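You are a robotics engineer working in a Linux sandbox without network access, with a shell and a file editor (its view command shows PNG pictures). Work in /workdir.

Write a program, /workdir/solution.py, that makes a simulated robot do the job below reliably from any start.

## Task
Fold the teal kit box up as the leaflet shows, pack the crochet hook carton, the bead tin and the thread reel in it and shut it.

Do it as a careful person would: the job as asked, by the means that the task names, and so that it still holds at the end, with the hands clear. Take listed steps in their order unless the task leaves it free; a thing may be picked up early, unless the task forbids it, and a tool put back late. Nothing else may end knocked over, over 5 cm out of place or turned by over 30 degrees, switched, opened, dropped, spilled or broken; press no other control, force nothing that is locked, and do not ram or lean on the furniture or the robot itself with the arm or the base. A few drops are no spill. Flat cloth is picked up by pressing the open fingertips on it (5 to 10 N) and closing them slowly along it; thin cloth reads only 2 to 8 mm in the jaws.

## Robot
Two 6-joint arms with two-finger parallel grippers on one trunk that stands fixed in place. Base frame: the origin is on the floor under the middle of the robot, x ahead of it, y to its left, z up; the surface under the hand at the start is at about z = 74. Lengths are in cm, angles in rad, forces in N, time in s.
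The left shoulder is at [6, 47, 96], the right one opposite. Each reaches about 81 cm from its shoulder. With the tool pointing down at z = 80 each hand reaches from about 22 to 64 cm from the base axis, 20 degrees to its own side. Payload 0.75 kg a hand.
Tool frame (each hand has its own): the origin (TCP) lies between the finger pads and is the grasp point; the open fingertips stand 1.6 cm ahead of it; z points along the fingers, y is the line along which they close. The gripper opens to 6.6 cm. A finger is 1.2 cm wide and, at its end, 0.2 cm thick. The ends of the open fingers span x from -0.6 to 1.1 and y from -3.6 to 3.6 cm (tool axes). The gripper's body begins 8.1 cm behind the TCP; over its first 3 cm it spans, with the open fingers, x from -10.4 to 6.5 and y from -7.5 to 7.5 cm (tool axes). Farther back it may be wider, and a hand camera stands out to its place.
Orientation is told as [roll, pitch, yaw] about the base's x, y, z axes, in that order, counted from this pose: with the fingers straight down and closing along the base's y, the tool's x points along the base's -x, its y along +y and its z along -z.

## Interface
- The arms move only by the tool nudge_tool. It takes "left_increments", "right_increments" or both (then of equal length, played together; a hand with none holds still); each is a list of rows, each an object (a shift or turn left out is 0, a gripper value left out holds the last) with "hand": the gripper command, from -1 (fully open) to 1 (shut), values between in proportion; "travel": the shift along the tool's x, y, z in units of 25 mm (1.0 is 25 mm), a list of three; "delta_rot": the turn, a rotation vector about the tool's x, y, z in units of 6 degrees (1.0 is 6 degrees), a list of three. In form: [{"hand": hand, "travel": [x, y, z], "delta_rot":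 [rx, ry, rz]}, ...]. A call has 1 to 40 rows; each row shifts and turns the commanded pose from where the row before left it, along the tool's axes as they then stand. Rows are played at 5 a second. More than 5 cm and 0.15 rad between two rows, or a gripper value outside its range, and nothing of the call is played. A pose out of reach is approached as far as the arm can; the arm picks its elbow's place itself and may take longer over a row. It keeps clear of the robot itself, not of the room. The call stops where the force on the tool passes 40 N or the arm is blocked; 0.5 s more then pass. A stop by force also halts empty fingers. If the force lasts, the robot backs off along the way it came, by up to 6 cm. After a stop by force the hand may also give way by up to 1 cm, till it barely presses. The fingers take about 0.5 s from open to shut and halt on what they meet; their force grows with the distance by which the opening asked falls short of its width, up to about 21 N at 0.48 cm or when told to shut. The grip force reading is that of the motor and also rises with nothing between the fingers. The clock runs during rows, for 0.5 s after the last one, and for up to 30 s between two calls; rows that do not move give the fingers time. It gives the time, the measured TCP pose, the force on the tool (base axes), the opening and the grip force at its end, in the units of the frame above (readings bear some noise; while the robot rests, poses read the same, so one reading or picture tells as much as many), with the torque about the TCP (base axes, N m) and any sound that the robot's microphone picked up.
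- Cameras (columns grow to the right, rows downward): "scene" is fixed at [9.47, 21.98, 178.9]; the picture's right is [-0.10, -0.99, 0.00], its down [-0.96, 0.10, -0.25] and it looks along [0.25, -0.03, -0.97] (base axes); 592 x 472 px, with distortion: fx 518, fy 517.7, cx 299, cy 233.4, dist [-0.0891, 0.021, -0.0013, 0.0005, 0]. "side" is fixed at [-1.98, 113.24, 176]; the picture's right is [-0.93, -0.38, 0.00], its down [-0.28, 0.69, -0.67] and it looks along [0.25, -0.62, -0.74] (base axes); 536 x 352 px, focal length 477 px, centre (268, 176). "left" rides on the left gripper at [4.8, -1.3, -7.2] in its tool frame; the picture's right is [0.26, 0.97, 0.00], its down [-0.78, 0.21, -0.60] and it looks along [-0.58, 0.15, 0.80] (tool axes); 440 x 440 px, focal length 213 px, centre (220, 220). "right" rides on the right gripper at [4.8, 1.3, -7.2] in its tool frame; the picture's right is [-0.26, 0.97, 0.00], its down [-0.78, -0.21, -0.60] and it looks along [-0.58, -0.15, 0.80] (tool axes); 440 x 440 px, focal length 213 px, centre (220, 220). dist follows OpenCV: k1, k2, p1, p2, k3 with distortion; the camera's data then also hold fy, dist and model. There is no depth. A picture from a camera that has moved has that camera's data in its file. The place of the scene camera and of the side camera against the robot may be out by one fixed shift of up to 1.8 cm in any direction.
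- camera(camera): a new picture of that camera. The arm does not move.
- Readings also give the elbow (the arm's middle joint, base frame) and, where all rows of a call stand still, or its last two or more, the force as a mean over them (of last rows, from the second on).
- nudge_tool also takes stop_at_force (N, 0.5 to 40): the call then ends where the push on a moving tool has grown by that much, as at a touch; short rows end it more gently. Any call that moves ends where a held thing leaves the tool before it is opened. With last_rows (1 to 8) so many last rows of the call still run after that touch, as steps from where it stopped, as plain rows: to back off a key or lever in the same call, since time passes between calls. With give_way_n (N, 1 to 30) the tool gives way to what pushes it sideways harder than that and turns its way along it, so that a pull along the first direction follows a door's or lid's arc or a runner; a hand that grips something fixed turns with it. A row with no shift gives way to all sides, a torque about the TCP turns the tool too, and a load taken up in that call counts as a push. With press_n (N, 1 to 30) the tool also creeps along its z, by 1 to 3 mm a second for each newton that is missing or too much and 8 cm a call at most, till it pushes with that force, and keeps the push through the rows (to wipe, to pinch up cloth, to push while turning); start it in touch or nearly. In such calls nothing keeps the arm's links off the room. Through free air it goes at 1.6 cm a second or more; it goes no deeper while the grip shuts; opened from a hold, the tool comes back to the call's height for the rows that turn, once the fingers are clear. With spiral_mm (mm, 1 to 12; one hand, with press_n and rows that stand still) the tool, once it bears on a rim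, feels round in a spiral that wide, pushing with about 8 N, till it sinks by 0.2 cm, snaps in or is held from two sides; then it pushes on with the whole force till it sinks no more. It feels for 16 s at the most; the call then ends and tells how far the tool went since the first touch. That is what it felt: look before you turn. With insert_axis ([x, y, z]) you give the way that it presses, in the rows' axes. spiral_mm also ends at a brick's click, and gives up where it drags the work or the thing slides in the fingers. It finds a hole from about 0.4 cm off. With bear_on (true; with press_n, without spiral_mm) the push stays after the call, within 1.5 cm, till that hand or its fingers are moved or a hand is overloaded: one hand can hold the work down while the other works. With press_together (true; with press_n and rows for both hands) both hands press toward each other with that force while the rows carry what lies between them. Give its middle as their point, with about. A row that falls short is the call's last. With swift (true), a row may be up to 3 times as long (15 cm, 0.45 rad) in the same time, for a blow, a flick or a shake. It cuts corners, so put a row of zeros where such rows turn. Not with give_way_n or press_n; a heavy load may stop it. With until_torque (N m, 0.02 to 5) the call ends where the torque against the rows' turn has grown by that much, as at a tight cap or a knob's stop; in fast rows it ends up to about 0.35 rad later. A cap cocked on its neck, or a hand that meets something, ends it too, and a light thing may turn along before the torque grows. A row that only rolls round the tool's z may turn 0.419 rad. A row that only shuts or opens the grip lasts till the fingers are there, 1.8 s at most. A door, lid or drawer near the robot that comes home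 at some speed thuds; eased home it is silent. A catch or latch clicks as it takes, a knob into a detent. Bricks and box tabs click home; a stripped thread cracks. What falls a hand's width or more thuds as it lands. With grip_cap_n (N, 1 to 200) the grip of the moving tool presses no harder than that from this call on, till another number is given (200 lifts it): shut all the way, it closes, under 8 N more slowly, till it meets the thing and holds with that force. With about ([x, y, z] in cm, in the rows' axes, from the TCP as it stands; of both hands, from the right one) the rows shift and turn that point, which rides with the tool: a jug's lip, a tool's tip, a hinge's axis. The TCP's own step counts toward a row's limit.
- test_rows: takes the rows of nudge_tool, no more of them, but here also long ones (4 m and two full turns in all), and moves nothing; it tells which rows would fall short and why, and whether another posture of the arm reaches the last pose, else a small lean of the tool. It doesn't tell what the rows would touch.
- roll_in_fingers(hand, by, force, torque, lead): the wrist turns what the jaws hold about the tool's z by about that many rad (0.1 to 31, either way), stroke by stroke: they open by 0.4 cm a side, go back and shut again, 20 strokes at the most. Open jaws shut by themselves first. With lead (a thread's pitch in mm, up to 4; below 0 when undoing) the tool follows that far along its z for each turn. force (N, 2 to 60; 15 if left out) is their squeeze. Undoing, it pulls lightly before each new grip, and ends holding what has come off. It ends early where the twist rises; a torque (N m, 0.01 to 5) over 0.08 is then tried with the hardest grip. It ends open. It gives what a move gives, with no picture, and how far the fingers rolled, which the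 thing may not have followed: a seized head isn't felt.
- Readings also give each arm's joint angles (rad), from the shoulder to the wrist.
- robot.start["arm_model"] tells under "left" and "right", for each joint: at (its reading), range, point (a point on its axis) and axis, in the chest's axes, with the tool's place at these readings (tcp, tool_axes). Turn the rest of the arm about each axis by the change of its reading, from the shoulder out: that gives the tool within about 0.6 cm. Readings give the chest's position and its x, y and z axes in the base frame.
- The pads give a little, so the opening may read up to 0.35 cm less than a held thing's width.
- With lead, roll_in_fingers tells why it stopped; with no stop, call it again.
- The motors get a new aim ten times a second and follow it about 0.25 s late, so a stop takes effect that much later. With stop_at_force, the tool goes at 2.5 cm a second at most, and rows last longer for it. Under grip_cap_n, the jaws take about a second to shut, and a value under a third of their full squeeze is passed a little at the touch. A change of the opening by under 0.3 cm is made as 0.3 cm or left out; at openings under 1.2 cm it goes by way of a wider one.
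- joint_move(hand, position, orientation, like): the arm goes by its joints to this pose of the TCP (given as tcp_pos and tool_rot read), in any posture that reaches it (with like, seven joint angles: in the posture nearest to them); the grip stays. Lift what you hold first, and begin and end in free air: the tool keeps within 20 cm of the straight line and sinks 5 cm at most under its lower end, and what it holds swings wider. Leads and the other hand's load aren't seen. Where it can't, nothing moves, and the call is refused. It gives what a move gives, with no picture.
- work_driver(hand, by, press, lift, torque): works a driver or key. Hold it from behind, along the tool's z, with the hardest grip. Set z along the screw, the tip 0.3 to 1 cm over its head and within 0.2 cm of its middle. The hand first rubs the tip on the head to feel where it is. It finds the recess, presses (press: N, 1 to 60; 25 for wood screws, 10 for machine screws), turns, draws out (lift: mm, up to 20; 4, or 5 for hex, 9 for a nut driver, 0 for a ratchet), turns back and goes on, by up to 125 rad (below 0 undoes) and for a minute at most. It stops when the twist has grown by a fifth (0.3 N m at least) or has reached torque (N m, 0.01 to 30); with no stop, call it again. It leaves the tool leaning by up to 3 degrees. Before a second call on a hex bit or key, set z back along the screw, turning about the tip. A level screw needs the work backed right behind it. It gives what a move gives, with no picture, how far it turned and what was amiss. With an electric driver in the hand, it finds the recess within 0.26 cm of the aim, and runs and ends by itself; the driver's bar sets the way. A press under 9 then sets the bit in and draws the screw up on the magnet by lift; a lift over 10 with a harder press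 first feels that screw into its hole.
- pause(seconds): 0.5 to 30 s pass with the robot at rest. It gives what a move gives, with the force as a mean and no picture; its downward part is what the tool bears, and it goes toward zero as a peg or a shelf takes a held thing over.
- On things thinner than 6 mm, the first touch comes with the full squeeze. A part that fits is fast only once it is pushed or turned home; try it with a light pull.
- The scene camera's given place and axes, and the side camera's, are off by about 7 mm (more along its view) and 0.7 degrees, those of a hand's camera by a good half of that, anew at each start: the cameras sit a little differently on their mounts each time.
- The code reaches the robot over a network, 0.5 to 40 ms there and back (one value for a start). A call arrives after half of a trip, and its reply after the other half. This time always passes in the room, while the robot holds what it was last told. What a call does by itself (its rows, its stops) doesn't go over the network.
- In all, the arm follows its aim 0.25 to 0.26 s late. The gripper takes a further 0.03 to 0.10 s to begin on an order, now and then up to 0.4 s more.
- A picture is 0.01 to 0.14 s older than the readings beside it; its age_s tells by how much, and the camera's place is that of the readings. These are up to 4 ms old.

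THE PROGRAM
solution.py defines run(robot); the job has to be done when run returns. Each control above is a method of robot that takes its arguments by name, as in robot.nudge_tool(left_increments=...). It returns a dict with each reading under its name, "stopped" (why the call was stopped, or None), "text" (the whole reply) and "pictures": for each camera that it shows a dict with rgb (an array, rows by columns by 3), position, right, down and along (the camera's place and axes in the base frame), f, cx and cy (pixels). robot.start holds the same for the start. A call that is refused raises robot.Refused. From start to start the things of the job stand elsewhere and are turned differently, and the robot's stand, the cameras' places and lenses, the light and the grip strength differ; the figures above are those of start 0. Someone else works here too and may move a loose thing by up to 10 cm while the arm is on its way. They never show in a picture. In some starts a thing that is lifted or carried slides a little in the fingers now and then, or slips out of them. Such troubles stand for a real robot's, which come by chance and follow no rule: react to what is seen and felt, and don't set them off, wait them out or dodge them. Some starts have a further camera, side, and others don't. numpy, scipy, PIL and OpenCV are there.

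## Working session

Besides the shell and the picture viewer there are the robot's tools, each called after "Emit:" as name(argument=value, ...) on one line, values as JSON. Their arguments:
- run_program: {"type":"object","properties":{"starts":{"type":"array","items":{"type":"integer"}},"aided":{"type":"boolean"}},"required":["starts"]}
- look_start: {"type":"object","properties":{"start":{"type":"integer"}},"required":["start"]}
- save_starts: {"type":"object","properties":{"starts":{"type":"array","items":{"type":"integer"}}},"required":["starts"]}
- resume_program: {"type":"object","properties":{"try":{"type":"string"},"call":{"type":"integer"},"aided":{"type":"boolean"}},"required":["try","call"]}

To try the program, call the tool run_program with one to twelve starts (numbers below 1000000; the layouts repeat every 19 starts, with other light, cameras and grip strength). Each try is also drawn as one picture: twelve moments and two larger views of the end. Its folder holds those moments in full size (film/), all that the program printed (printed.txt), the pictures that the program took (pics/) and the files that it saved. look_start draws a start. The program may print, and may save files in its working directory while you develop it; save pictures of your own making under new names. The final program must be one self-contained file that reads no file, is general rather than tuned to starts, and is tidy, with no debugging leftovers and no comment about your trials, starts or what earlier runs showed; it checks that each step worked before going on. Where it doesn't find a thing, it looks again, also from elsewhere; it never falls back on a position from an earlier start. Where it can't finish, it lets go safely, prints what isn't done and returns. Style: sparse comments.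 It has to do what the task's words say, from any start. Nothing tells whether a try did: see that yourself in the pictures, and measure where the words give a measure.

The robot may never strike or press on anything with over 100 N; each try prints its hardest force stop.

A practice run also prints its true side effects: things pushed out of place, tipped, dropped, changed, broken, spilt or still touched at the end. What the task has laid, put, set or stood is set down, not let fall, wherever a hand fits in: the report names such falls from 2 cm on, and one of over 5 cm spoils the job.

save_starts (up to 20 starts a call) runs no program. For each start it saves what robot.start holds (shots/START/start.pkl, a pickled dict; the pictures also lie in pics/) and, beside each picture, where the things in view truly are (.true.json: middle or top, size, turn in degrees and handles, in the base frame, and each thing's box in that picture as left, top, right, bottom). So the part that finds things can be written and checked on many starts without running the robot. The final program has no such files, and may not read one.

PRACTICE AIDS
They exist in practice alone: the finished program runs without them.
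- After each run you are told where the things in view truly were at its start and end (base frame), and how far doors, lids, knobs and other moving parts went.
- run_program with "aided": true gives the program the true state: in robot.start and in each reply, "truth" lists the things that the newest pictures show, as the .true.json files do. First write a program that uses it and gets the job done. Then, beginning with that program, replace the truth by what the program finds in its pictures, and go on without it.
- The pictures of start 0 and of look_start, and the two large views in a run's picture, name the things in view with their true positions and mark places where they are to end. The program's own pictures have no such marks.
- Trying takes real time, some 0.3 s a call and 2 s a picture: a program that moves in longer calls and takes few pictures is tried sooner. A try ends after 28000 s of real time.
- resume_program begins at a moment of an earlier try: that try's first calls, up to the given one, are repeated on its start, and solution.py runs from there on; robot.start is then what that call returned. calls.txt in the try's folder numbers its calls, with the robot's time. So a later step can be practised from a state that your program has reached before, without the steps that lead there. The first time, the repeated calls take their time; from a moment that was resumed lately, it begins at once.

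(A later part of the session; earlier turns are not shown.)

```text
truly, parts that move: teal kit box back wall turns from 90 (shut) to 0 (open) degrees: -0 at the start, -12.2 to 0.3 on the way, 0.1 at the end; teal kit box left back ear turns from 90 (shut) to 0 (open) degrees: 0 at the start, -27.7 to 0.1 on the way, -10.3 at the end; teal kit box lid turns from 90 (shut) to 0 (open) degrees: 0 at the start, -0.2 to 9.3 on the way, -0.1 at the end; teal kit box right back ear turns from 90 (shut) to 0 (open) degrees: 0 at the start, -27.8 to 0.3 on the way, -11.6 at the end; teal kit box left side turns from 90 (shut) to 0 (open) degrees: -0 at the start, -0 to 150 on the way, 82.6 at the end; teal kit box left lid wing turns from 90 (shut) to 0 (open) degrees: 0 at the start, 0 to 0.3 on the way, 0.3 at the end; teal kit box right side turns from 90 (shut) to 0 (open) degrees: -0 at the start, -0 to 150.4 on the way, 87.4 at the end; teal kit box right lid wing turns from 90 (shut) to 0 (open) degrees: 0 at the start, 0 to 0.3 on the way, 0.3 at the end
Stopped, as the inner wall has not locked. Not done: lock the front wall, fold the back ears, fold the wings, fold the flap, raise the back wall, pack the things, shut the lid.
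0@0 1@37 2@65 3@277 4@308 5@311 6@342 calls 391 1115s

fw=12 t=1 iw=80 ns=83 nfe=87 nbe=-10 fs=87 ffe=87 fbe=-12 box [38.1, 0.0, 74.1] 0.0 t0

start 5: the program ran to its end; ended at 619 s after 332 calls; force stops 1, the hardest at 40 N; side effects: none; picture: runs/053_start5/film.png
truly, at the start (base frame, cm): teal kit box middle [46.8, 6.6, 74.1], turned -1.0 degrees; crochet hook carton middle [41.3, -33.9, 74.8], turned -35.0 degrees; teal kit box inside top [46.8, 6.7, 74.2], turned -1.0 degrees; bead tin middle [33.6, -22.1, 74.9], turned -60.0 degrees; thread reel middle [55.9, -17.4, 74.9], turned -78.0 degrees; teal kit box left side middle [35.5, 6.8, 74.1], turned to -0.0 degrees (shut 90.0, open 0.0); teal kit box left front ear middle [35.3, -4.3, 74.1], turned to -0.0 degrees (shut 90.0, open 0.0); teal kit box left back ear middle [35.7, 17.9, 74.1], turned to 0.0 degrees (shut 90.0, open 0.0); teal kit box front wall middle [46.6, -4.6, 74.1], turned to -0.0 degrees (shut 90.0, open 0.0); teal kit box inner wall middle [46.4, -10.4, 74.1], turned to -0.0 degrees (shut 90.0, open 0.0); teal kit box wall top middle [46.5, -7.5, 74.1], turned to -0.0 degrees (shut 90.0, open 0.0); teal kit box back wall middle [47.0, 17.8, 74.1], turned to -0.0 degrees (shut 90.0, open 0.0); teal kit box left lid wing middle [36.8, 29.1, 74.1], turned to 0.0 degrees (shut 90.0, open 0.0); teal kit box right side middle [58.1, 6.4, 74.1], turned to -0.0 degrees (shut 90.0, open 0.0); teal kit box lid middle [47.2, 28.6, 74.1], turned to 0.0 degrees (shut 90.0, open 0.0); teal kit box right front ear middle [57.8, -4.8, 74.1], turned to -0.0 degrees (shut 90.0, open 0.0)
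truly, at the end (base frame, cm): teal kit box middle [38.7, -0.3, 74.1], turned 1.0 degrees; crochet hook carton middle [56.6, -21.3, 74.8], turned 91.0 degrees; teal kit box inside top [38.7, -0.1, 74.2], turned 1.0 degrees; bead tin middle [33.4, -24.8, 74.9], turned -60.0 degrees; thread reel middle [49.4, -24.7, 74.9], turned -78.0 degrees; teal kit box lid flap middle [38.1, 32.1, 74.1], turned to 0.1 degrees (shut 90.0, open 0.0); teal kit box left lid wing middle [27.9, 21.9, 74.1], turned to 0.2 degrees (shut 90.0, open 0.0); teal kit box lid middle [38.3, 21.7, 74.1], turned to -0.1 degrees (shut 90.0, open 0.0); teal kit box inner wall middle [39.0, -15.4, 76.7], turned to 72.9 degrees (shut 90.0, open 0.0); teal kit box right lid wing middle [48.7, 22.3, 74.1], turned to 0.3 degrees (shut 90.0, open 0.0); teal kit box wall top middle [39.0, -14.4, 74.1], turned to 0.4 degrees (shut 90.0, open 0.0); teal kit box left back ear middle [28.3, 10.3, 76.7], turned to -29.5 degrees (shut 90.0, open 0.0); teal kit box left front ear middle [33.0, -8.8, 77.0], turned to 87.0 degrees (shut 90.0, open 0.0); teal kit box front wall middle [39.0, -11.4, 74.1], turned to -0.0 degrees (shut 90.0, open 0.0); teal kit box back wall middle [38.5, 10.9, 74.1], turned to 0.1 degrees (shut 90.0, open 0.0); teal kit box right front ear middle [44.5, -8.5, 76.7], turned to 87.6 degrees (shut 90.0, open 0.0)
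truly, parts that move: teal kit box left side turns from 90 (shut) to 0 (open) degrees: -0 at the start, -0 to 157.2 on the way, 85.9 at the end; teal kit box left front ear turns from 90 (shut) to 0 (open) degrees: -0 at the start, -57.9 to 159.9 on the way, 87 at the end; teal kit box left back ear turns from 90 (shut) to 0 (open) degrees: 0 at the start, -57.8 to 0.2 on the way, -29.5 at the end; teal kit box front wall turns from 90 (shut) to 0 (open) degrees: -0 at the start, -0.2 to 2.4 on the way, -0 at the end; teal kit box inner wall turns from 90 (shut) to 0 (open) degrees: -0 at the start, -0.1 to 137.4 on the way, 72.9 at the end; teal kit box wall top turns from 90 (shut) to 0 (open) degrees: -0 at the start, -0.1 to 12.8 on the way, 0.4 at the end; teal kit box back wall turns from 90 (shut) to 0 (open) degrees: -0 at the start, -9.8 to 0.3 on the way, 0.1 at the end; teal kit box left lid wing turns from 90 (shut) to 0 (open) degrees: 0 at the start, 0 to 0.3 on the way, 0.2 at the end
Stopped, as the inner wall has not locked. Not done: lock the front wall, fold the back ears, fold the wings, fold the flap, raise the back wall, pack the things, shut the lid.
0@0 1@36 2@64 3@194 4@240 5@243 6@283 calls 332 970s

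iw=73 ns=86 nfe=87 nbe=-30 fs=91 ffe=88 fbe=-24 box [38.7, -0.3, 74.1] 1.0 t0

start 6: the program ran to its end; ended at 694 s after 382 calls; force stops 2, the hardest at 40 N; side effects: none; picture: runs/053_start6/film.png
truly, at the start (base frame, cm): teal kit box middle [38.8, 19.3, 74.1], turned -35.0 degrees; crochet hook carton middle [39.6, -18.6, 74.8], turned -3.0 degrees; teal kit box inside top [38.8, 19.4, 74.2], turned -35.0 degrees; bead tin middle [29.3, -2.3, 74.9], turned -103.0 degrees; thread reel middle [38.6, -4.8, 74.9], turned -60.0 degrees; teal kit box back wall middle [45.2, 28.4, 74.1], turned to -0.0 degrees (shut 90.0, open 0.0); teal kit box left side middle [29.5, 25.7, 74.1], turned to -0.0 degrees (shut 90.0, open 0.0); teal kit box left back ear middle [35.9, 34.8, 74.1], turned to 0.0 degrees (shut 90.0, open 0.0); teal kit box right side middle [48.1, 12.8, 74.1], turned to -0.0 degrees (shut 90.0, open 0.0); teal kit box front wall middle [32.4, 10.1, 74.1], turned to -0.0 degrees (shut 90.0, open 0.0); teal kit box right back ear middle [54.4, 21.9, 74.1], turned to 0.0 degrees (shut 90.0, open 0.0); teal kit box left front ear middle [23.2, 16.6, 74.1], turned to -0.0 degrees (shut 90.0, open 0.0); teal kit box lid middle [51.3, 37.3, 74.1], turned to 0.0 degrees (shut 90.0, open 0.0); teal kit box left lid wing middle [43.0, 43.5, 74.1], turned to 0.0 degrees (shut 90.0, open 0.0); teal kit box wall top middle [30.7, 7.7, 74.1], turned to -0.0 degrees (shut 90.0, open 0.0); teal kit box inner wall middle [29.1, 5.3, 74.1], turned to -0.0 degrees (shut 90.0, open 0.0)
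truly, at the end (base frame, cm): teal kit box middle [37.8, -0.5, 74.1], turned 1.0 degrees; crochet hook carton middle [50.3, -22.7, 74.8], turned 90.0 degrees; teal kit box inside top [37.8, -0.3, 74.2], turned 1.0 degrees; bead tin middle [32.4, -26.3, 74.9], turned -126.0 degrees; thread reel middle [57.3, -24.7, 74.9], turned -82.0 degrees; teal kit box lid flap middle [37.4, 31.9, 74.1], turned to 0.1 degrees (shut 90.0, open 0.0); teal kit box left lid wing middle [27.2, 21.7, 74.1], turned to 0.3 degrees (shut 90.0, open 0.0); teal kit box lid middle [37.6, 21.5, 74.1], turned to 0.5 degrees (shut 90.0, open 0.0); teal kit box inner wall middle [38.0, -13.1, 80.2], turned to 64.0 degrees (shut 90.0, open 0.0); teal kit box right lid wing middle [47.9, 22.0, 74.1], turned to 0.3 degrees (shut 90.0, open 0.0); small bead cup middle [49.0, -68.5, 75.3], turned -90.0 degrees; teal kit box wall top middle [38.0, -13.4, 77.5], turned to 1.5 degrees (shut 90.0, open 0.0); teal kit box left back ear middle [28.2, 10.4, 76.8], turned to -16.8 degrees (shut 90.0, open 0.0); teal kit box front wall middle [38.0, -11.1, 75.7], turned to 36.9 degrees (shut 90.0, open 0.0); teal kit box left front ear middle [32.2, -8.9, 76.8], turned to 86.9 degrees (shut 90.0, open 0.0); teal kit box back wall middle [37.7, 10.7, 74.1], turned to -0.7 degrees (shut 90.0, open 0.0)
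truly, parts that move: teal kit box back wall turns from 90 (shut) to 0 (open) degrees: -0 at the start, -17.2 to 0.4 on the way, -0.7 at the end; teal kit box left side turns from 90 (shut) to 0 (open) degrees: -0 at the start, -0 to 152.9 on the way, 89.1 at the end; teal kit box left back ear turns from 90 (shut) to 0 (open) degrees: 0 at the start, -39.5 to 0.1 on the way, -16.8 at the end; teal kit box right side turns from 90 (shut) to 0 (open) degrees: -0 at the start, -0 to 157.2 on the way, 90.1 at the end; teal kit box front wall turns from 90 (shut) to 0 (open) degrees: -0 at the start, -0.2 to 65.5 on the way, 36.9 at the end; teal kit box right back ear turns from 90 (shut) to 0 (open) degrees: 0 at the start, -56.6 to 0.7 on the way, -25.1 at the end; teal kit box left front ear turns from 90 (shut) to 0 (open) degrees: -0 at the start, -39.6 to 161.3 on the way, 86.9 at the end; teal kit box lid turns from 90 (shut) to 0 (open) degrees: 0 at the start, -0.2 to 14.7 on the way, 0.5 at the end
Stopped, as the inner wall has not locked. Not done: lock the front wall, fold the back ears, fold the wings, fold the flap, raise the back wall, pack the things, shut the lid.
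0@0 1@36 2@64 3@201 4@281 5@293 6@325 calls 382 1119s

fw=37 t=2 iw=64 bw=-1 ns=89 nfe=87 nbe=-17 fs=90 ffe=87 fbe=-25 box [37.8, -0.5, 74.1] 1.0 t0

start 7: the program ran to its end; ended at 654 s after 335 calls; force stops 1, the hardest at 40 N; side effects: none; picture: runs/053_start7/film.png
truly, at the start (base frame, cm): teal kit box middle [45.0, 18.6, 74.1], turned 3.0 degrees; crochet hook carton middle [50.2, -17.2, 74.8], turned 13.0 degrees; teal kit box inside top [45.0, 18.7, 74.2], turned 3.0 degrees; bead tin middle [37.2, -10.7, 74.9], turned -88.0 degrees; thread reel middle [50.9, -6.4, 74.9], turned -121.0 degrees; teal kit box back wall middle [44.3, 29.7, 74.1], turned to -0.0 degrees (shut 90.0, open 0.0); teal kit box left back ear middle [33.0, 29.0, 74.1], turned to 0.0 degrees (shut 90.0, open 0.0); teal kit box left side middle [33.7, 17.9, 74.1], turned to -0.0 degrees (shut 90.0, open 0.0); teal kit box lid middle [43.6, 40.5, 74.1], turned to 0.0 degrees (shut 90.0, open 0.0); teal kit box right back ear middle [55.5, 30.3, 74.1], turned to 0.0 degrees (shut 90.0, open 0.0); teal kit box left lid wing middle [33.2, 40.2, 74.1], turned to 0.0 degrees (shut 90.0, open 0.0); teal kit box right side middle [56.3, 19.2, 74.1], turned to -0.0 degrees (shut 90.0, open 0.0); teal kit box right lid wing middle [54.0, 41.5, 74.1], turned to 0.0 degrees (shut 90.0, open 0.0); teal kit box left front ear middle [34.4, 6.7, 74.1], turned to -0.0 degrees (shut 90.0, open 0.0); teal kit box inner wall middle [46.0, 1.6, 74.1], turned to -0.0 degrees (shut 90.0, open 0.0); teal kit box front wall middle [45.6, 7.4, 74.1], turned to -0.0 degrees (shut 90.0, open 0.0)
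truly, at the end (base frame, cm): teal kit box middle [39.1, -0.6, 74.1], turned 1.0 degrees; crochet hook carton middle [51.2, -19.5, 74.8], turned 90.0 degrees; teal kit box inside top [39.1, -0.4, 74.2], turned 1.0 degrees; bead tin middle [36.0, -26.2, 74.9], turned -88.0 degrees; thread reel middle [58.4, -24.1, 74.9], turned -144.0 degrees; teal kit box lid flap middle [38.7, 31.8, 74.1], turned to 0.1 degrees (shut 90.0, open 0.0); teal kit box left lid wing middle [28.5, 21.7, 74.1], turned to 0.3 degrees (shut 90.0, open 0.0); teal kit box lid middle [38.8, 21.4, 74.1], turned to -0.0 degrees (shut 90.0, open 0.0); teal kit box right lid wing middle [49.2, 21.9, 74.1], turned to 0.4 degrees (shut 90.0, open 0.0); teal kit box wall top middle [39.2, -12.3, 78.5], turned to 61.4 degrees (shut 90.0, open 0.0); teal kit box inner wall middle [39.2, -10.1, 80.4], turned to 30.2 degrees (shut 90.0, open 0.0); teal kit box left back ear middle [29.6, 10.4, 76.7], turned to -12.6 degrees (shut 90.0, open 0.0); teal kit box front wall middle [39.2, -10.7, 76.2], turned to 51.1 degrees (shut 90.0, open 0.0); small bead cup middle [54.0, -68.5, 75.3], turned -90.0 degrees; teal kit box left front ear middle [33.4, -9.0, 76.9], turned to 87.3 degrees (shut 90.0, open 0.0); teal kit box back wall middle [39.0, 10.6, 74.1], turned to 0.0 degrees (shut 90.0, open 0.0)
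truly, parts that move: teal kit box back wall turns from 90 (shut) to 0 (open) degrees: -0 at the start, -8.4 to 0.3 on the way, 0 at the end; teal kit box left back ear turns from 90 (shut) to 0 (open) degrees: 0 at the start, -29.5 to 0.1 on the way, -12.6 at the end; teal kit box left side turns from 90 (shut) to 0 (open) degrees: -0 at the start, -0 to 150.6 on the way, 87.1 at the end; teal kit box lid turns from 90 (shut) to 0 (open) degrees: 0 at the start, -0.3 to 6.9 on the way, -0 at the end; teal kit box right back ear turns from 90 (shut) to 0 (open) degrees: 0 at the start, -30.1 to 0.3 on the way, -12.3 at the end; teal kit box left lid wing turns from 90 (shut) to 0 (open) degrees: 0 at the start, 0 to 0.4 on the way, 0.3 at the end; teal kit box right side turns from 90 (shut) to 0 (open) degrees: -0 at the start, -0 to 151.1 on the way, 88.7 at the end; teal kit box right lid wing turns from 90 (shut) to 0 (open) degrees: 0 at the start, 0 to 0.4 on the way, 0.4 at the end
Stopped, as the inner wall has not locked. Not done: lock the front wall, fold the back ears, fold the wings, fold the flap, raise the back wall, pack the things, shut the lid.
0@0 1@37 2@65 3@176 4@218 5@221 6@252 calls 335 1058s

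fw=51 t=61 iw=30 ns=87 nfe=87 nbe=-13 fs=89 ffe=87 fbe=-12 box [39.1, -0.6, 74.1] 1.0 t0

start 8: the program ran to its end; ended at 1135 s after 660 calls; force stops 1, the hardest at 40 N; side effects: none; picture: runs/053_start8/film.png
truly, at the start (base frame, cm): teal kit box middle [44.6, 20.3, 74.1], turned 4.0 degrees; crochet hook carton middle [44.6, -14.8, 74.8], turned -8.0 degrees; teal kit box inside top [44.6, 20.4, 74.2], turned 4.0 degrees; bead tin middle [28.6, -8.7, 74.9], turned -98.0 degrees; thread reel middle [32.6, -1.0, 74.9], turned -67.0 degrees; teal kit box left side middle [33.3, 19.5, 74.1], turned to -0.0 degrees (shut 90.0, open 0.0); teal kit box left front ear middle [34.2, 8.3, 74.1], turned to -0.0 degrees (shut 90.0, open 0.0); teal kit box front wall middle [45.5, 9.2, 74.1], turned to -0.0 degrees (shut 90.0, open 0.0); teal kit box left back ear middle [32.5, 30.5, 74.1], turned to 0.0 degrees (shut 90.0, open 0.0); teal kit box wall top middle [45.7, 6.3, 74.1], turned to -0.0 degrees (shut 90.0, open 0.0); teal kit box inner wall middle [45.9, 3.4, 74.1], turned to -0.0 degrees (shut 90.0, open 0.0); teal kit box back wall middle [43.7, 31.5, 74.1], turned to -0.0 degrees (shut 90.0, open 0.0); teal kit box right side middle [55.9, 21.2, 74.1], turned to -0.0 degrees (shut 90.0, open 0.0); teal kit box right front ear middle [56.7, 10.1, 74.1], turned to -0.0 degrees (shut 90.0, open 0.0); teal kit box left lid wing middle [32.5, 41.8, 74.1], turned to 0.0 degrees (shut 90.0, open 0.0); teal kit box right back ear middle [55.0, 32.3, 74.1], turned to 0.0 degrees (shut 90.0, open 0.0)
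truly, at the end (base frame, cm): teal kit box middle [39.5, -1.7, 74.1], turned 1.0 degrees; crochet hook carton middle [39.3, 1.4, 75.0], turned 2.0 degrees; teal kit box inside top [39.5, -1.6, 74.2], turned 1.0 degrees; bead tin middle [36.0, -3.9, 75.1], turned -142.0 degrees; thread reel middle [43.3, -3.7, 75.1], turned -134.0 degrees; teal kit box left front ear middle [34.0, -10.1, 76.8], turned to 89.6 degrees (shut 90.0, open 0.0); teal kit box wall top middle [39.7, -9.9, 79.5], turned to 94.8 degrees (shut 90.0, open 0.0); cone seat middle [40.0, -78.0, 75.1], turned -90.0 degrees; teal kit box front wall middle [39.7, -10.2, 76.8], turned to 89.5 degrees (shut 90.0, open 0.0); teal kit box inner wall middle [39.7, -9.6, 76.8], turned to 84.4 degrees (shut 90.0, open 0.0); teal kit box lid flap middle [39.7, -9.3, 77.2], turned to 87.7 degrees (shut 90.0, open 0.0); teal kit box left back ear middle [33.6, 6.4, 76.8], turned to 89.5 degrees (shut 90.0, open 0.0); teal kit box back wall middle [39.3, 6.9, 76.8], turned to 87.8 degrees (shut 90.0, open 0.0); teal kit box right front ear middle [45.4, -9.8, 76.8], turned to 89.6 degrees (shut 90.0, open 0.0)
truly, parts that move: teal kit box left side turns from 90 (shut) to 0 (open) degrees: -0 at the start, -0 to 152.2 on the way, 89.8 at the end; teal kit box left front ear turns from 90 (shut) to 0 (open) degrees: -0 at the start, -41.4 to 159.7 on the way, 89.6 at the end; teal kit box front wall turns from 90 (shut) to 0 (open) degrees: -0 at the start, -0.2 to 90.6 on the way, 89.5 at the end; teal kit box left back ear turns from 90 (shut) to 0 (open) degrees: 0 at the start, -41.3 to 90.6 on the way, 89.5 at the end; teal kit box wall top turns from 90 (shut) to 0 (open) degrees: -0 at the start,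 -0.1 to 96.5 on the way, 94.8 at the end; teal kit box inner wall turns from 90 (shut) to 0 (open) degrees: -0 at the start, -0.7 to 140.3 on the way, 84.4 at the end; teal kit box back wall turns from 90 (shut) to 0 (open) degrees: -0 at the start, -16.9 to 90.4 on the way, 87.8 at the end; teal kit box right side turns from 90 (shut) to 0 (open) degrees: -0 at the start, -0 to 152.1 on the way, 89.8 at the end
0@0 1@37 2@65 3@192 4@265 5@268 6@299 7@355 8@371 9@532 10@575 11@592 12@636 calls 660 1845s

fw=90 t=95 iw=84 bw=88 l=92 fl=88 ns=90 nw=92 nfe=90 nbe=90 fs=90 fw=92 ffe=90 fbe=90 box [39.5, -1.7, 74.1] 1.0 t0

start 10: the program ran to its end; ended at 1152 s after 685 calls; force stops 2, the hardest at 40 N; side effects: none; picture: runs/053_start10/film.png
truly, at the start (base frame, cm): teal kit box middle [47.3, 21.6, 74.1], turned 9.0 degrees; crochet hook carton middle [46.5, -18.3, 74.8], turned -16.0 degrees; teal kit box inside top [47.3, 21.7, 74.2], turned 9.0 degrees; bead tin middle [31.2, -8.3, 74.9], turned -99.0 degrees; thread reel middle [49.9, -4.6, 74.9], turned -127.0 degrees; teal kit box left side middle [36.1, 19.8, 74.1], turned to -0.0 degrees (shut 90.0, open 0.0); teal kit box left front ear middle [37.9, 8.8, 74.1], turned to -0.0 degrees (shut 90.0, open 0.0); teal kit box left back ear middle [34.4, 30.8, 74.1], turned to 0.0 degrees (shut 90.0, open 0.0); teal kit box front wall middle [49.1, 10.6, 74.1], turned to -0.0 degrees (shut 90.0, open 0.0); teal kit box wall top middle [49.5, 7.7, 74.1], turned to -0.0 degrees (shut 90.0, open 0.0); teal kit box inner wall middle [50.0, 4.8, 74.1], turned to -0.0 degrees (shut 90.0, open 0.0); teal kit box back wall middle [45.5, 32.6, 74.1], turned to -0.0 degrees (shut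 90.0, open 0.0); teal kit box left lid wing middle [33.5, 42.0, 74.1], turned to 0.0 degrees (shut 90.0, open 0.0); teal kit box right side middle [58.5, 23.4, 74.1], turned to -0.0 degrees (shut 90.0, open 0.0); teal kit box right front ear middle [60.2, 12.4, 74.1], turned to -0.0 degrees (shut 90.0, open 0.0); teal kit box lid middle [43.8, 43.3, 74.1], turned to 0.0 degrees (shut 90.0, open 0.0)
truly, at the end (base frame, cm): teal kit box middle [38.4, -0.2, 74.1], turned 0.0 degrees; crochet hook carton middle [38.3, 2.6, 75.0], turned 1.0 degrees; teal kit box inside top [38.4, -0.1, 74.2], turned 0.0 degrees; bead tin middle [34.8, -2.5, 75.1], turned -130.0 degrees; thread reel middle [42.3, -2.7, 75.1], turned -172.0 degrees; small bead cup middle [44.0, -68.5, 75.3], turned -90.0 degrees; teal kit box wall top middle [38.4, -8.4, 79.5], turned to 94.8 degrees (shut 90.0, open 0.0); cone seat middle [40.0, -78.0, 75.1], turned -90.0 degrees; teal kit box left front ear middle [32.7, -8.4, 76.8], turned to 89.6 degrees (shut 90.0, open 0.0); teal kit box left back ear middle [32.6, 8.0, 76.8], turned to 89.5 degrees (shut 90.0, open 0.0); lime thread cone middle [49.0, -77.0, 79.9], turned -90.0 degrees; teal kit box front wall middle [38.4, -8.7, 76.8], turned to 89.5 degrees (shut 90.0, open 0.0); teal kit box back wall middle [38.4, 8.4, 76.8], turned to 87.8 degrees (shut 90.0, open 0.0); teal kit box inner wall middle [38.4, -8.2, 76.8], turned to 84.4 degrees (shut 90.0, open 0.0); teal kit box lid flap middle [38.4, -7.8, 76.9], turned to 86.6 degrees (shut 90.0, open 0.0); teal kit box right front ear middle [44.1, -8.4, 76.8], turned to 89.6 degrees (shut 90.0, open 0.0)
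truly, parts that move: teal kit box left side turns from 90 (shut) to 0 (open) degrees: -0 at the start, -0 to 158.1 on the way, 89.7 at the end; teal kit box left front ear turns from 90 (shut) to 0 (open) degrees: -0 at the start, -61 to 159.6 on the way, 89.6 at the end; teal kit box left back ear turns from 90 (shut) to 0 (open) degrees: 0 at the start, -60.9 to 92.8 on the way, 89.5 at the end; teal kit box front wall turns from 90 (shut) to 0 (open) degrees: -0 at the start, -0.2 to 90.6 on the way, 89.5 at the end; teal kit box wall top turns from 90 (shut) to 0 (open) degrees: -0 at the start, -0.1 to 96.2 on the way, 94.8 at the end; teal kit box inner wall turns from 90 (shut) to 0 (open) degrees: -0 at the start, -0.1 to 139.4 on the way, 84.4 at the end; teal kit box back wall turns from 90 (shut) to 0 (open) degrees: -0 at the start, -5.9 to 90.5 on the way, 87.8 at the end; teal kit box left lid wing turns from 90 (shut) to 0 (open) degrees: 0 at the start, 0 to 158.4 on the way, 92.4 at the end
0@0 1@34 2@62 3@223 4@257 5@269 6@309 7@374 8@390 9@543 10@592 11@617 12@661 calls 685 1946s

fw=90 t=95 iw=84 bw=88 l=93 fl=87 ns=90 nw=92 nfe=90 nbe=90 fs=90 fw=94 ffe=90 fbe=90 box [38.4, -0.2, 74.1] 0.0 t0

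start 11: the program ran to its end; ended at 1236 s after 769 calls; force stops 6, the hardest at 40 N; side effects: none; picture: runs/053_start11/film.png
truly, at the start (base frame, cm): teal kit box middle [47.6, 15.3, 74.1], turned 19.0 degrees; crochet hook carton middle [45.4, -16.0, 74.8], turned -11.0 degrees; teal kit box inside top [47.5, 15.4, 74.2], turned 19.0 degrees; bead tin middle [24.9, -7.3, 74.9], turned -88.0 degrees; thread reel middle [39.7, -7.4, 74.9], turned -57.0 degrees; teal kit box left side middle [36.9, 11.6, 74.1], turned to -0.0 degrees (shut 90.0, open 0.0); teal kit box left back ear middle [33.3, 22.1, 74.1], turned to 0.0 degrees (shut 90.0, open 0.0); teal kit box left front ear middle [40.6, 1.1, 74.1], turned to -0.0 degrees (shut 90.0, open 0.0); teal kit box left lid wing middle [30.4, 33.0, 74.1], turned to 0.0 degrees (shut 90.0, open 0.0); teal kit box back wall middle [43.9, 25.9, 74.1], turned to -0.0 degrees (shut 90.0, open 0.0); teal kit box front wall middle [51.2, 4.8, 74.1], turned to -0.0 degrees (shut 90.0, open 0.0); teal kit box inner wall middle [53.2, -0.7, 74.1], turned to -0.0 degrees (shut 90.0, open 0.0); teal kit box wall top middle [52.2, 2.0, 74.1], turned to -0.0 degrees (shut 90.0, open 0.0); teal kit box lid middle [40.4, 36.1, 74.1], turned to 0.0 degrees (shut 90.0, open 0.0)
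truly, at the end (base frame, cm): teal kit box middle [39.4, -1.1, 74.1], turned -1.0 degrees; crochet hook carton middle [39.5, 2.0, 75.0], turned -1.0 degrees; teal kit box inside top [39.4, -1.0, 74.2], turned -1.0 degrees; bead tin middle [35.6, -3.4, 75.1], turned -89.0 degrees; thread reel middle [42.8, -3.3, 75.1], turned -102.0 degrees; small bead cup middle [44.0, -68.5, 75.3], turned -90.0 degrees; teal kit box wall top middle [39.3, -9.4, 79.5], turned to 95.0 degrees (shut 90.0, open 0.0); teal kit box left front ear middle [33.7, -9.3, 76.7], turned to 89.6 degrees (shut 90.0, open 0.0); cone seat middle [40.0, -78.0, 75.1], turned -90.0 degrees; lime thread cone middle [49.0, -77.0, 79.9], turned -90.0 degrees; teal kit box front wall middle [39.3, -9.6, 76.8], turned to 89.5 degrees (shut 90.0, open 0.0); teal kit box inner wall middle [39.3, -9.1, 76.8], turned to 84.2 degrees (shut 90.0, open 0.0); teal kit box lid flap middle [39.3, -8.8, 77.3], turned to 88.0 degrees (shut 90.0, open 0.0); teal kit box left back ear middle [33.8, 7.2, 76.7], turned to 89.5 degrees (shut 90.0, open 0.0); teal kit box back wall middle [39.5, 7.4, 76.8], turned to 87.8 degrees (shut 90.0, open 0.0); teal kit box right front ear middle [45.0, -9.5, 76.8], turned to 89.6 degrees (shut 90.0, open 0.0)
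truly, parts that move: teal kit box left side turns from 90 (shut) to 0 (open) degrees: -0 at the start, -0 to 160.4 on the way, 90.8 at the end; teal kit box left back ear turns from 90 (shut) to 0 (open) degrees: 0 at the start, -68.5 to 90 on the way, 89.5 at the end; teal kit box left front ear turns from 90 (shut) to 0 (open) degrees: -0 at the start, -68.6 to 159.9 on the way, 89.6 at the end; teal kit box left lid wing turns from 90 (shut) to 0 (open) degrees: 0 at the start, 0 to 160.4 on the way, 93.3 at the end; teal kit box back wall turns from 90 (shut) to 0 (open) degrees: -0 at the start, -8.7 to 90.5 on the way, 87.8 at the end; teal kit box front wall turns from 90 (shut) to 0 (open) degrees: -0 at the start, -0.2 to 90.6 on the way, 89.5 at the end; teal kit box inner wall turns from 90 (shut) to 0 (open) degrees: -0 at the start, -0.7 to 106.2 on the way, 84.2 at the end; teal kit box wall top turns from 90 (shut) to 0 (open) degrees: -0 at the start, -0.1 to 96.3 on the way, 95 at the end
0@0 1@35 2@63 3@207 4@274 5@277 6@317 7@372 8@388 9@614 10@681 11@698 12@742 calls 769 2092s

fw=90 t=95 iw=84 bw=88 l=92 fl=88 ns=91 nw=93 nfe=90 nbe=90 fs=90 fw=92 ffe=90 fbe=90 box [39.4, -1.1, 74.1] -1.0 t0

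start 12: the program ran to its end; ended at 1010 s after 593 calls; force stops 14, the hardest at 50 N; side effects: none; picture: runs/053_start12/film.png
truly, at the start (base frame, cm): teal kit box middle [40.7, 21.8, 74.1], turned -29.0 degrees; crochet hook carton middle [37.8, -15.2, 74.8], turned 5.0 degrees; teal kit box inside top [40.8, 21.9, 74.2], turned -29.0 degrees; bead tin middle [33.2, -7.0, 74.9], turned -76.0 degrees; thread reel middle [40.3, -6.9, 74.9], turned -70.0 degrees; teal kit box left side middle [30.9, 27.3, 74.1], turned to -0.0 degrees (shut 90.0, open 0.0); teal kit box front wall middle [35.2, 12.0, 74.1], turned to -0.0 degrees (shut 90.0, open 0.0); teal kit box left front ear middle [25.4, 17.6, 74.1], turned to -0.0 degrees (shut 90.0, open 0.0); teal kit box wall top middle [33.8, 9.5, 74.1], turned to -0.0 degrees (shut 90.0, open 0.0); teal kit box back wall middle [46.2, 31.5, 74.1], turned to -0.0 degrees (shut 90.0, open 0.0); teal kit box left back ear middle [36.4, 37.0, 74.1], turned to 0.0 degrees (shut 90.0, open 0.0); teal kit box inner wall middle [32.4, 7.0, 74.1], turned to -0.0 degrees (shut 90.0, open 0.0); teal kit box right side middle [50.6, 16.2, 74.1], turned to -0.0 degrees (shut 90.0, open 0.0); teal kit box right front ear middle [45.1, 6.5, 74.1], turned to -0.0 degrees (shut 90.0, open 0.0); teal kit box right back ear middle [56.0, 25.9, 74.1], turned to 0.0 degrees (shut 90.0, open 0.0); teal kit box lid middle [51.5, 40.9, 74.1], turned to 0.0 degrees (shut 90.0, open 0.0)
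truly, at the end (base frame, cm): teal kit box middle [38.7, -0.2, 74.1], turned -1.0 degrees; crochet hook carton middle [38.5, 3.1, 75.0], turned 0.0 degrees; bead tin middle [35.4, -2.4, 75.1], turned -99.0 degrees; thread reel middle [42.7, -2.7, 75.1], turned -116.0 degrees; teal kit box wall top middle [38.6, -8.4, 79.5], turned to 94.8 degrees (shut 90.0, open 0.0); teal kit box left front ear middle [33.0, -8.3, 76.8], turned to 89.6 degrees (shut 90.0, open 0.0); teal kit box front wall middle [38.6, -8.6, 76.8], turned to 89.5 degrees (shut 90.0, open 0.0); teal kit box inner wall middle [38.6, -8.1, 76.8], turned to 84.4 degrees (shut 90.0, open 0.0); teal kit box left back ear middle [33.1, 8.1, 76.8], turned to 89.5 degrees (shut 90.0, open 0.0); teal kit box lid flap middle [38.6, -7.8, 76.7], turned to 85.9 degrees (shut 90.0, open 0.0); teal kit box back wall middle [38.8, 8.4, 76.8], turned to 87.9 degrees (shut 90.0, open 0.0); cone seat middle [45.0, -78.0, 75.1], turned -90.0 degrees
truly, parts that move: teal kit box left side turns from 90 (shut) to 0 (open) degrees: -0 at the start, -0 to 156 on the way, 89.8 at the end; teal kit box front wall turns from 90 (shut) to 0 (open) degrees: -0 at the start, -0.2 to 90.6 on the way, 89.5 at the end; teal kit box left front ear turns from 90 (shut) to 0 (open) degrees: -0 at the start, -52.9 to 160.2 on the way, 89.6 at the end; teal kit box wall top turns from 90 (shut) to 0 (open) degrees: -0 at the start, -0.4 to 96.3 on the way, 94.8 at the end; teal kit box back wall turns from 90 (shut) to 0 (open) degrees: -0 at the start, -8.4 to 90.5 on the way, 87.9 at the end; teal kit box left back ear turns from 90 (shut) to 0 (open) degrees: 0 at the start, -52.9 to 92.1 on the way, 89.5 at the end; teal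 kit box inner wall turns from 90 (shut) to 0 (open) degrees: -0 at the start, -0.2 to 141.3 on the way, 84.4 at the end; teal kit box right side turns from 90 (shut) to 0 (open) degrees: -0 at the start, -0 to 158.1 on the way, 90.3 at the end
0@0 1@35 2@74 3@189 4@225 5@228 6@268 7@330 8@346 9@452 10@496 11@522 12@566 calls 593 1676s
43 carry: the carton did not stay in the grip
fw=90 t=95 iw=84 bw=88 l=94 fl=86 ns=90 nw=93 nfe=90 nbe=90 fs=90 fw=92 ffe=90 fbe=90 box [38.7, -0.2, 74.1] -1.0 t0
```

```bash
cd /workdir; for s in 4 5; do echo "#### $s"; awk '/== 6/,/== 7/' runs/053_start$s/trace.txt | grep -v "\. travel" | cut -c1-200 | head -28; done
```

```text
#### 4
342 == 6 lock the front wall
342 slide_box [38.5, -1.5] 1.5
342 hold_down -2 6 30 180 -38
344   . hold_down  L7 (-2.15 5.98 0.22) g0.00/20 F[11, -15, 19] ns=83 nfe=87 nbe=-10 fs=88 ffe=87 fbe=-12 box [38.7, -1.0, 74.1] 0.0 t0
346   SEE sr q0.02 0.00 1 (38.5 -1.6 0) d(-0.05 -0.18 0.1) iw 31~3[33] fbe -13~2[-12] 
346 roll_front_over
348   . roll_front_over  R38 (4.85 -7.84 2.23) g1.84/0 F[-13, -13, 3] fw=9 t=9 iw=148 ns=83 nfe=87 nbe=-10 fs=88 ffe=87 fbe=-12 box [38.6, -0.8, 74.1] 0.0 t0
349   . roll_front_over  R4 (4.87 -8.28 2.32) g0.61/0 F[14, 14, -4] fw=6 t=8 iw=148 ns=83 nfe=87 nbe=-10 fs=88 ffe=85 fbe=-12 box [38.6, -0.8, 74.1] 0.0 t0
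350   . roll_front_over  R3 (4.73 -8.12 2.33) g0.13/16 F[6, 8, -1] fw=8 iw=80 ns=83 nfe=87 nbe=-10 fs=88 ffe=87 fbe=-12 box [38.5, -0.9, 74.1] 0.0 t0
351   .   R12 (4.87 -6.43 9.00) g6.58/0 F[-2, 0, -8] fw=8 iw=80 ns=83 nfe=87 nbe=-10 fs=88 ffe=87 fbe=-12 box [38.5, -0.8, 74.1] 0.0 t0
352   .   L9 (-2.04 5.87 8.45) g0.00/21 F[-1, 1, -8] fw=8 iw=80 ns=83 nfe=87 nbe=-10 fs=88 ffe=87 fbe=-12 box [38.5, -0.9, 74.1] 0.0 t0
356   SEE sr q0.03 0.00 6 (38.5 -1.4 -0) d(0.15 -0.07 -0.2) fw 5~2[8] t 28~7[0] iw 56~8[80] ns 85~2[83] nfe 87~5[87] fs 90~2[88] ffe 88~4[87] fbe -13~2[-12] 
357   .   L3 (-10.11 46.04 22.11) g6.60/0 F[8, -1, 3] fw=8 iw=80 ns=83 nfe=87 ffe=87 box [38.5, -0.9, 74.1] 0.0 t0
358   .   R3 (-0.08 -35.13 16.31) g6.58/0 F[-8, 3, 0] fw=8 iw=80 ns=83 nfe=87 ffe=87 box [38.5, -0.9, 74.1] 0.0 t0
358 slide_box [38.5, -1.5] 1.5
358 hold_down -2 6 30 180 -38
360   . hold_down  L7 (-2.16 5.91 0.27) g0.00/22 F[11, -15, 19] fw=8 ns=83 nfe=87 nbe=-10 fs=88 ffe=87 fbe=-12 box [38.4, -0.6, 74.1] -1.0 t0
362   SEE sr q0.03 0.00 1 (38.3 -1.0 -0) d(0.07 -0.03 0.7) fw 5~2[8] t 28~5[0] iw 54~5[80] ns 84~2[83] nfe 87~4[87] fs 90~1[88] ffe 88~4[87] 
362 roll_front_over
363   MISS right [-0.42 -0.42 -0.44] 0.6
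364   . roll_front_over  R32 (4.92 -7.70 2.28) g1.84/0 F[-14, -14, 2] fw=12 t=1 iw=80 ns=83 nfe=87 nbe=-10 fs=88 ffe=87 fbe=-12 box [38.4, -0.4, 74.1] 0.0 t0
365   . roll_front_over  R4 (5.15 -8.26 2.09) g0.70/0 F[14, 12, -5] fw=12 t=1 iw=80 ns=83 nfe=87 nbe=-10 fs=88 ffe=87 fbe=-12 box [38.3, -0.4, 74.1] 0.0 t0
366   . roll_front_over  R3 (5.10 -8.10 2.14) g0.15/10 F[12, 13, -1] fw=12 t=1 iw=80 ns=83 nfe=87 nbe=-10 fs=88 ffe=88 fbe=-12 box [38.3, -0.4, 74.1] 0.0 t0
367   .   R12 (5.00 -6.01 9.19) g6.58/0 F[-2, -2, -8] fw=12 t=1 iw=80 ns=83 nfe=87 nbe=-10 fs=87 ffe=87 fbe=-12 box [38.3, -0.4, 74.1] 0.0 t0
368   .   L9 (-1.86 5.64 8.10) g0.00/23 F[-1, 0, -8] fw=12 t=1 iw=80 ns=83 nfe=87 nbe=-10 fs=87 ffe=87 fbe=-12 box [38.4, -0.4, 74.1] 0.0 t0
372   SEE sr q0.02 0.00 5 (38.3 -0.9 -0) d(-0.00 -0.09 -0.4) fw 9~2[12] t 24~6[1] iw 60~6[80] ns 85~3[83] nfe 88~5[87] fs 89~2[87] ffe 88~4[87] 
373   .   L3 (-10.05 45.64 21.98) g6.60/0 F[9, -1, 3] fw=12 t=1 iw=80 ns=83 nfe=87 ffe=87 box [38.4, -0.4, 74.1] 0.0 t0
374   .   R3 (-0.03 -34.85 16.52) g6.58/0 F[-3, 0, -6] fw=12 t=1 iw=80 ns=83 nfe=87 ffe=87 box [38.4, -0.4, 74.1] 0.0 t0
#### 5
283 == 6 lock the front wall
283 slide_box [38.5, -1.5] 1.5
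283 hold_down -2 6 30 180 -38
285   . hold_down  L7 (-2.13 5.76 0.30) g0.00/23 F[2, -8, 23] ns=86 nfe=87 nbe=-30 fs=91 ffe=88 fbe=-24 box [38.9, -1.0, 74.1] 1.0 t0
287   SEE sr q0.05 0.00 2 (38.8 -1.3 1) d(-0.09 0.32 -0.4) iw 74~2[73] nfe 88~2[87] 
287 roll_front_over
289   . roll_front_over  R33 (4.62 -7.66 2.28) g1.89/0 F[-14, -15, 2] iw=73 ns=86 nfe=87 nbe=-30 fs=91 ffe=88 fbe=-24 box [38.9, -0.9, 74.1] 1.0 t0
290   . roll_front_over  R4 (4.78 -8.45 2.04) g0.55/0 F[11, 12, -5] iw=73 ns=86 nfe=87 nbe=-30 fs=91 ffe=88 fbe=-24 box [38.9, -0.9, 74.1] 1.0 t0
291   . roll_front_over  R3 (4.76 -8.29 2.04) g0.11/21 F[10, 13, -1] iw=73 ns=86 nfe=87 nbe=-30 fs=91 ffe=89 fbe=-24 box [38.9, -0.9, 74.1] 1.0 t0
292   .   R12 (4.62 -6.14 9.03) g6.59/0 F[-2, -1, -8] iw=73 ns=86 nfe=87 nbe=-30 fs=91 ffe=88 fbe=-24 box [38.9, -0.9, 74.1] 1.0 t0
293   .   L9 (-2.00 5.41 8.25) g0.00/23 F[3, -2, -8] iw=73 ns=86 nfe=87 nbe=-30 fs=91 ffe=88 fbe=-24 box [39.0, -0.8, 74.1] 1.0 t0
297   SEE sr q0.04 0.00 7 (38.8 -1.3 1) d(-0.15 0.15 -0.5) fw 1~2[0] t 23~5[0] iw 48~5[73] ns 88~2[86] nfe 88~4[87] fs 88~3[91] ffe 88~5[88] 
298   .   L3 (-9.33 45.78 22.20) g6.59/0 F[-5, 2, 0] iw=73 ns=86 nfe=87 fs=91 ffe=88 box [39.0, -0.8, 74.1] 1.0 t0
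299   .   R3 (-1.49 -34.72 16.21) g6.59/0 F[10, -2, -4] iw=73 ns=86 nfe=87 fs=91 ffe=88 box [39.0, -0.8, 74.1] 1.0 t0
299 slide_box [38.5, -1.5] 1.5
299 hold_down -2 6 30 180 -38
301   . hold_down  L7 (-1.96 5.99 0.31) g0.00/26 F[8, -12, 21] ns=86 nfe=87 nbe=-30 fs=91 ffe=88 fbe=-24 box [38.9, -0.7, 74.1] 1.0 t0
303   SEE sr q0.05 0.00 0 (38.8 -1.1 0) d(-0.11 0.19 -0.5) fw 1~2[0] t 23~4[0] iw 47~4[73] ns 88~2[86] nfe 88~4[87] fs 88~2[91] ffe 88~4[88] 
303 roll_front_over
305   . roll_front_over  R33 (4.87 -7.74 2.15) g1.92/0 F[-13, -15, 2] iw=73 ns=86 nfe=87 nbe=-30 fs=91 ffe=88 fbe=-24 box [38.9, -0.6, 74.1] 1.0 t0
306   . roll_front_over  R4 (4.93 -8.46 2.01) g0.59/0 F[12, 14, -5] iw=73 ns=86 nfe=87 nbe=-30 fs=91 ffe=86 fbe=-24 box [38.9, -0.5, 74.1] 1.0 t0
307   . roll_front_over  R3 (4.84 -8.21 2.04) g0.11/18 F[15, 17, -2] iw=73 ns=86 nfe=87 nbe=-30 fs=91 ffe=88 fbe=-24 box [38.8, -0.6, 74.1] 1.0 t0
308   .   R12 (4.83 -6.29 9.04) g6.59/0 F[-2, -2, -8] iw=73 ns=86 nfe=87 nbe=-30 fs=91 ffe=88 fbe=-24 box [38.8, -0.5, 74.1] 1.0 t0
309   .   L9 (-2.02 5.62 8.25) g0.00/26 F[-1, 0, -7] iw=73 ns=86 nfe=87 nbe=-30 fs=91 ffe=88 fbe=-24 box [38.8, -0.6, 74.1] 1.0 t0
313   SEE sr q0.04 0.00 6 (38.7 -1.0 0) d(-0.08 0.24 -0.6) fw 2~2[0] t 27~6[0] iw 43~7[73] ns 88~2[86] nfe 88~5[87] fs 88~3[91] ffe 88~5[88] 
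314   .   L3 (-9.77 45.79 22.28) g6.59/0 F[5, 0, 3] iw=73 ns=86 nfe=87 fs=91 ffe=88 box [38.8, -0.6, 74.1] 1.0 t0
315   .   R3 (-0.96 -35.04 16.05) g6.59/0 F[5, 1, 0] iw=73 ns=86 nfe=87 fs=91 ffe=88 box [38.8, -0.6, 74.1] 1.0 t0
315 slide_box [38.5, -1.5] 1.5
```

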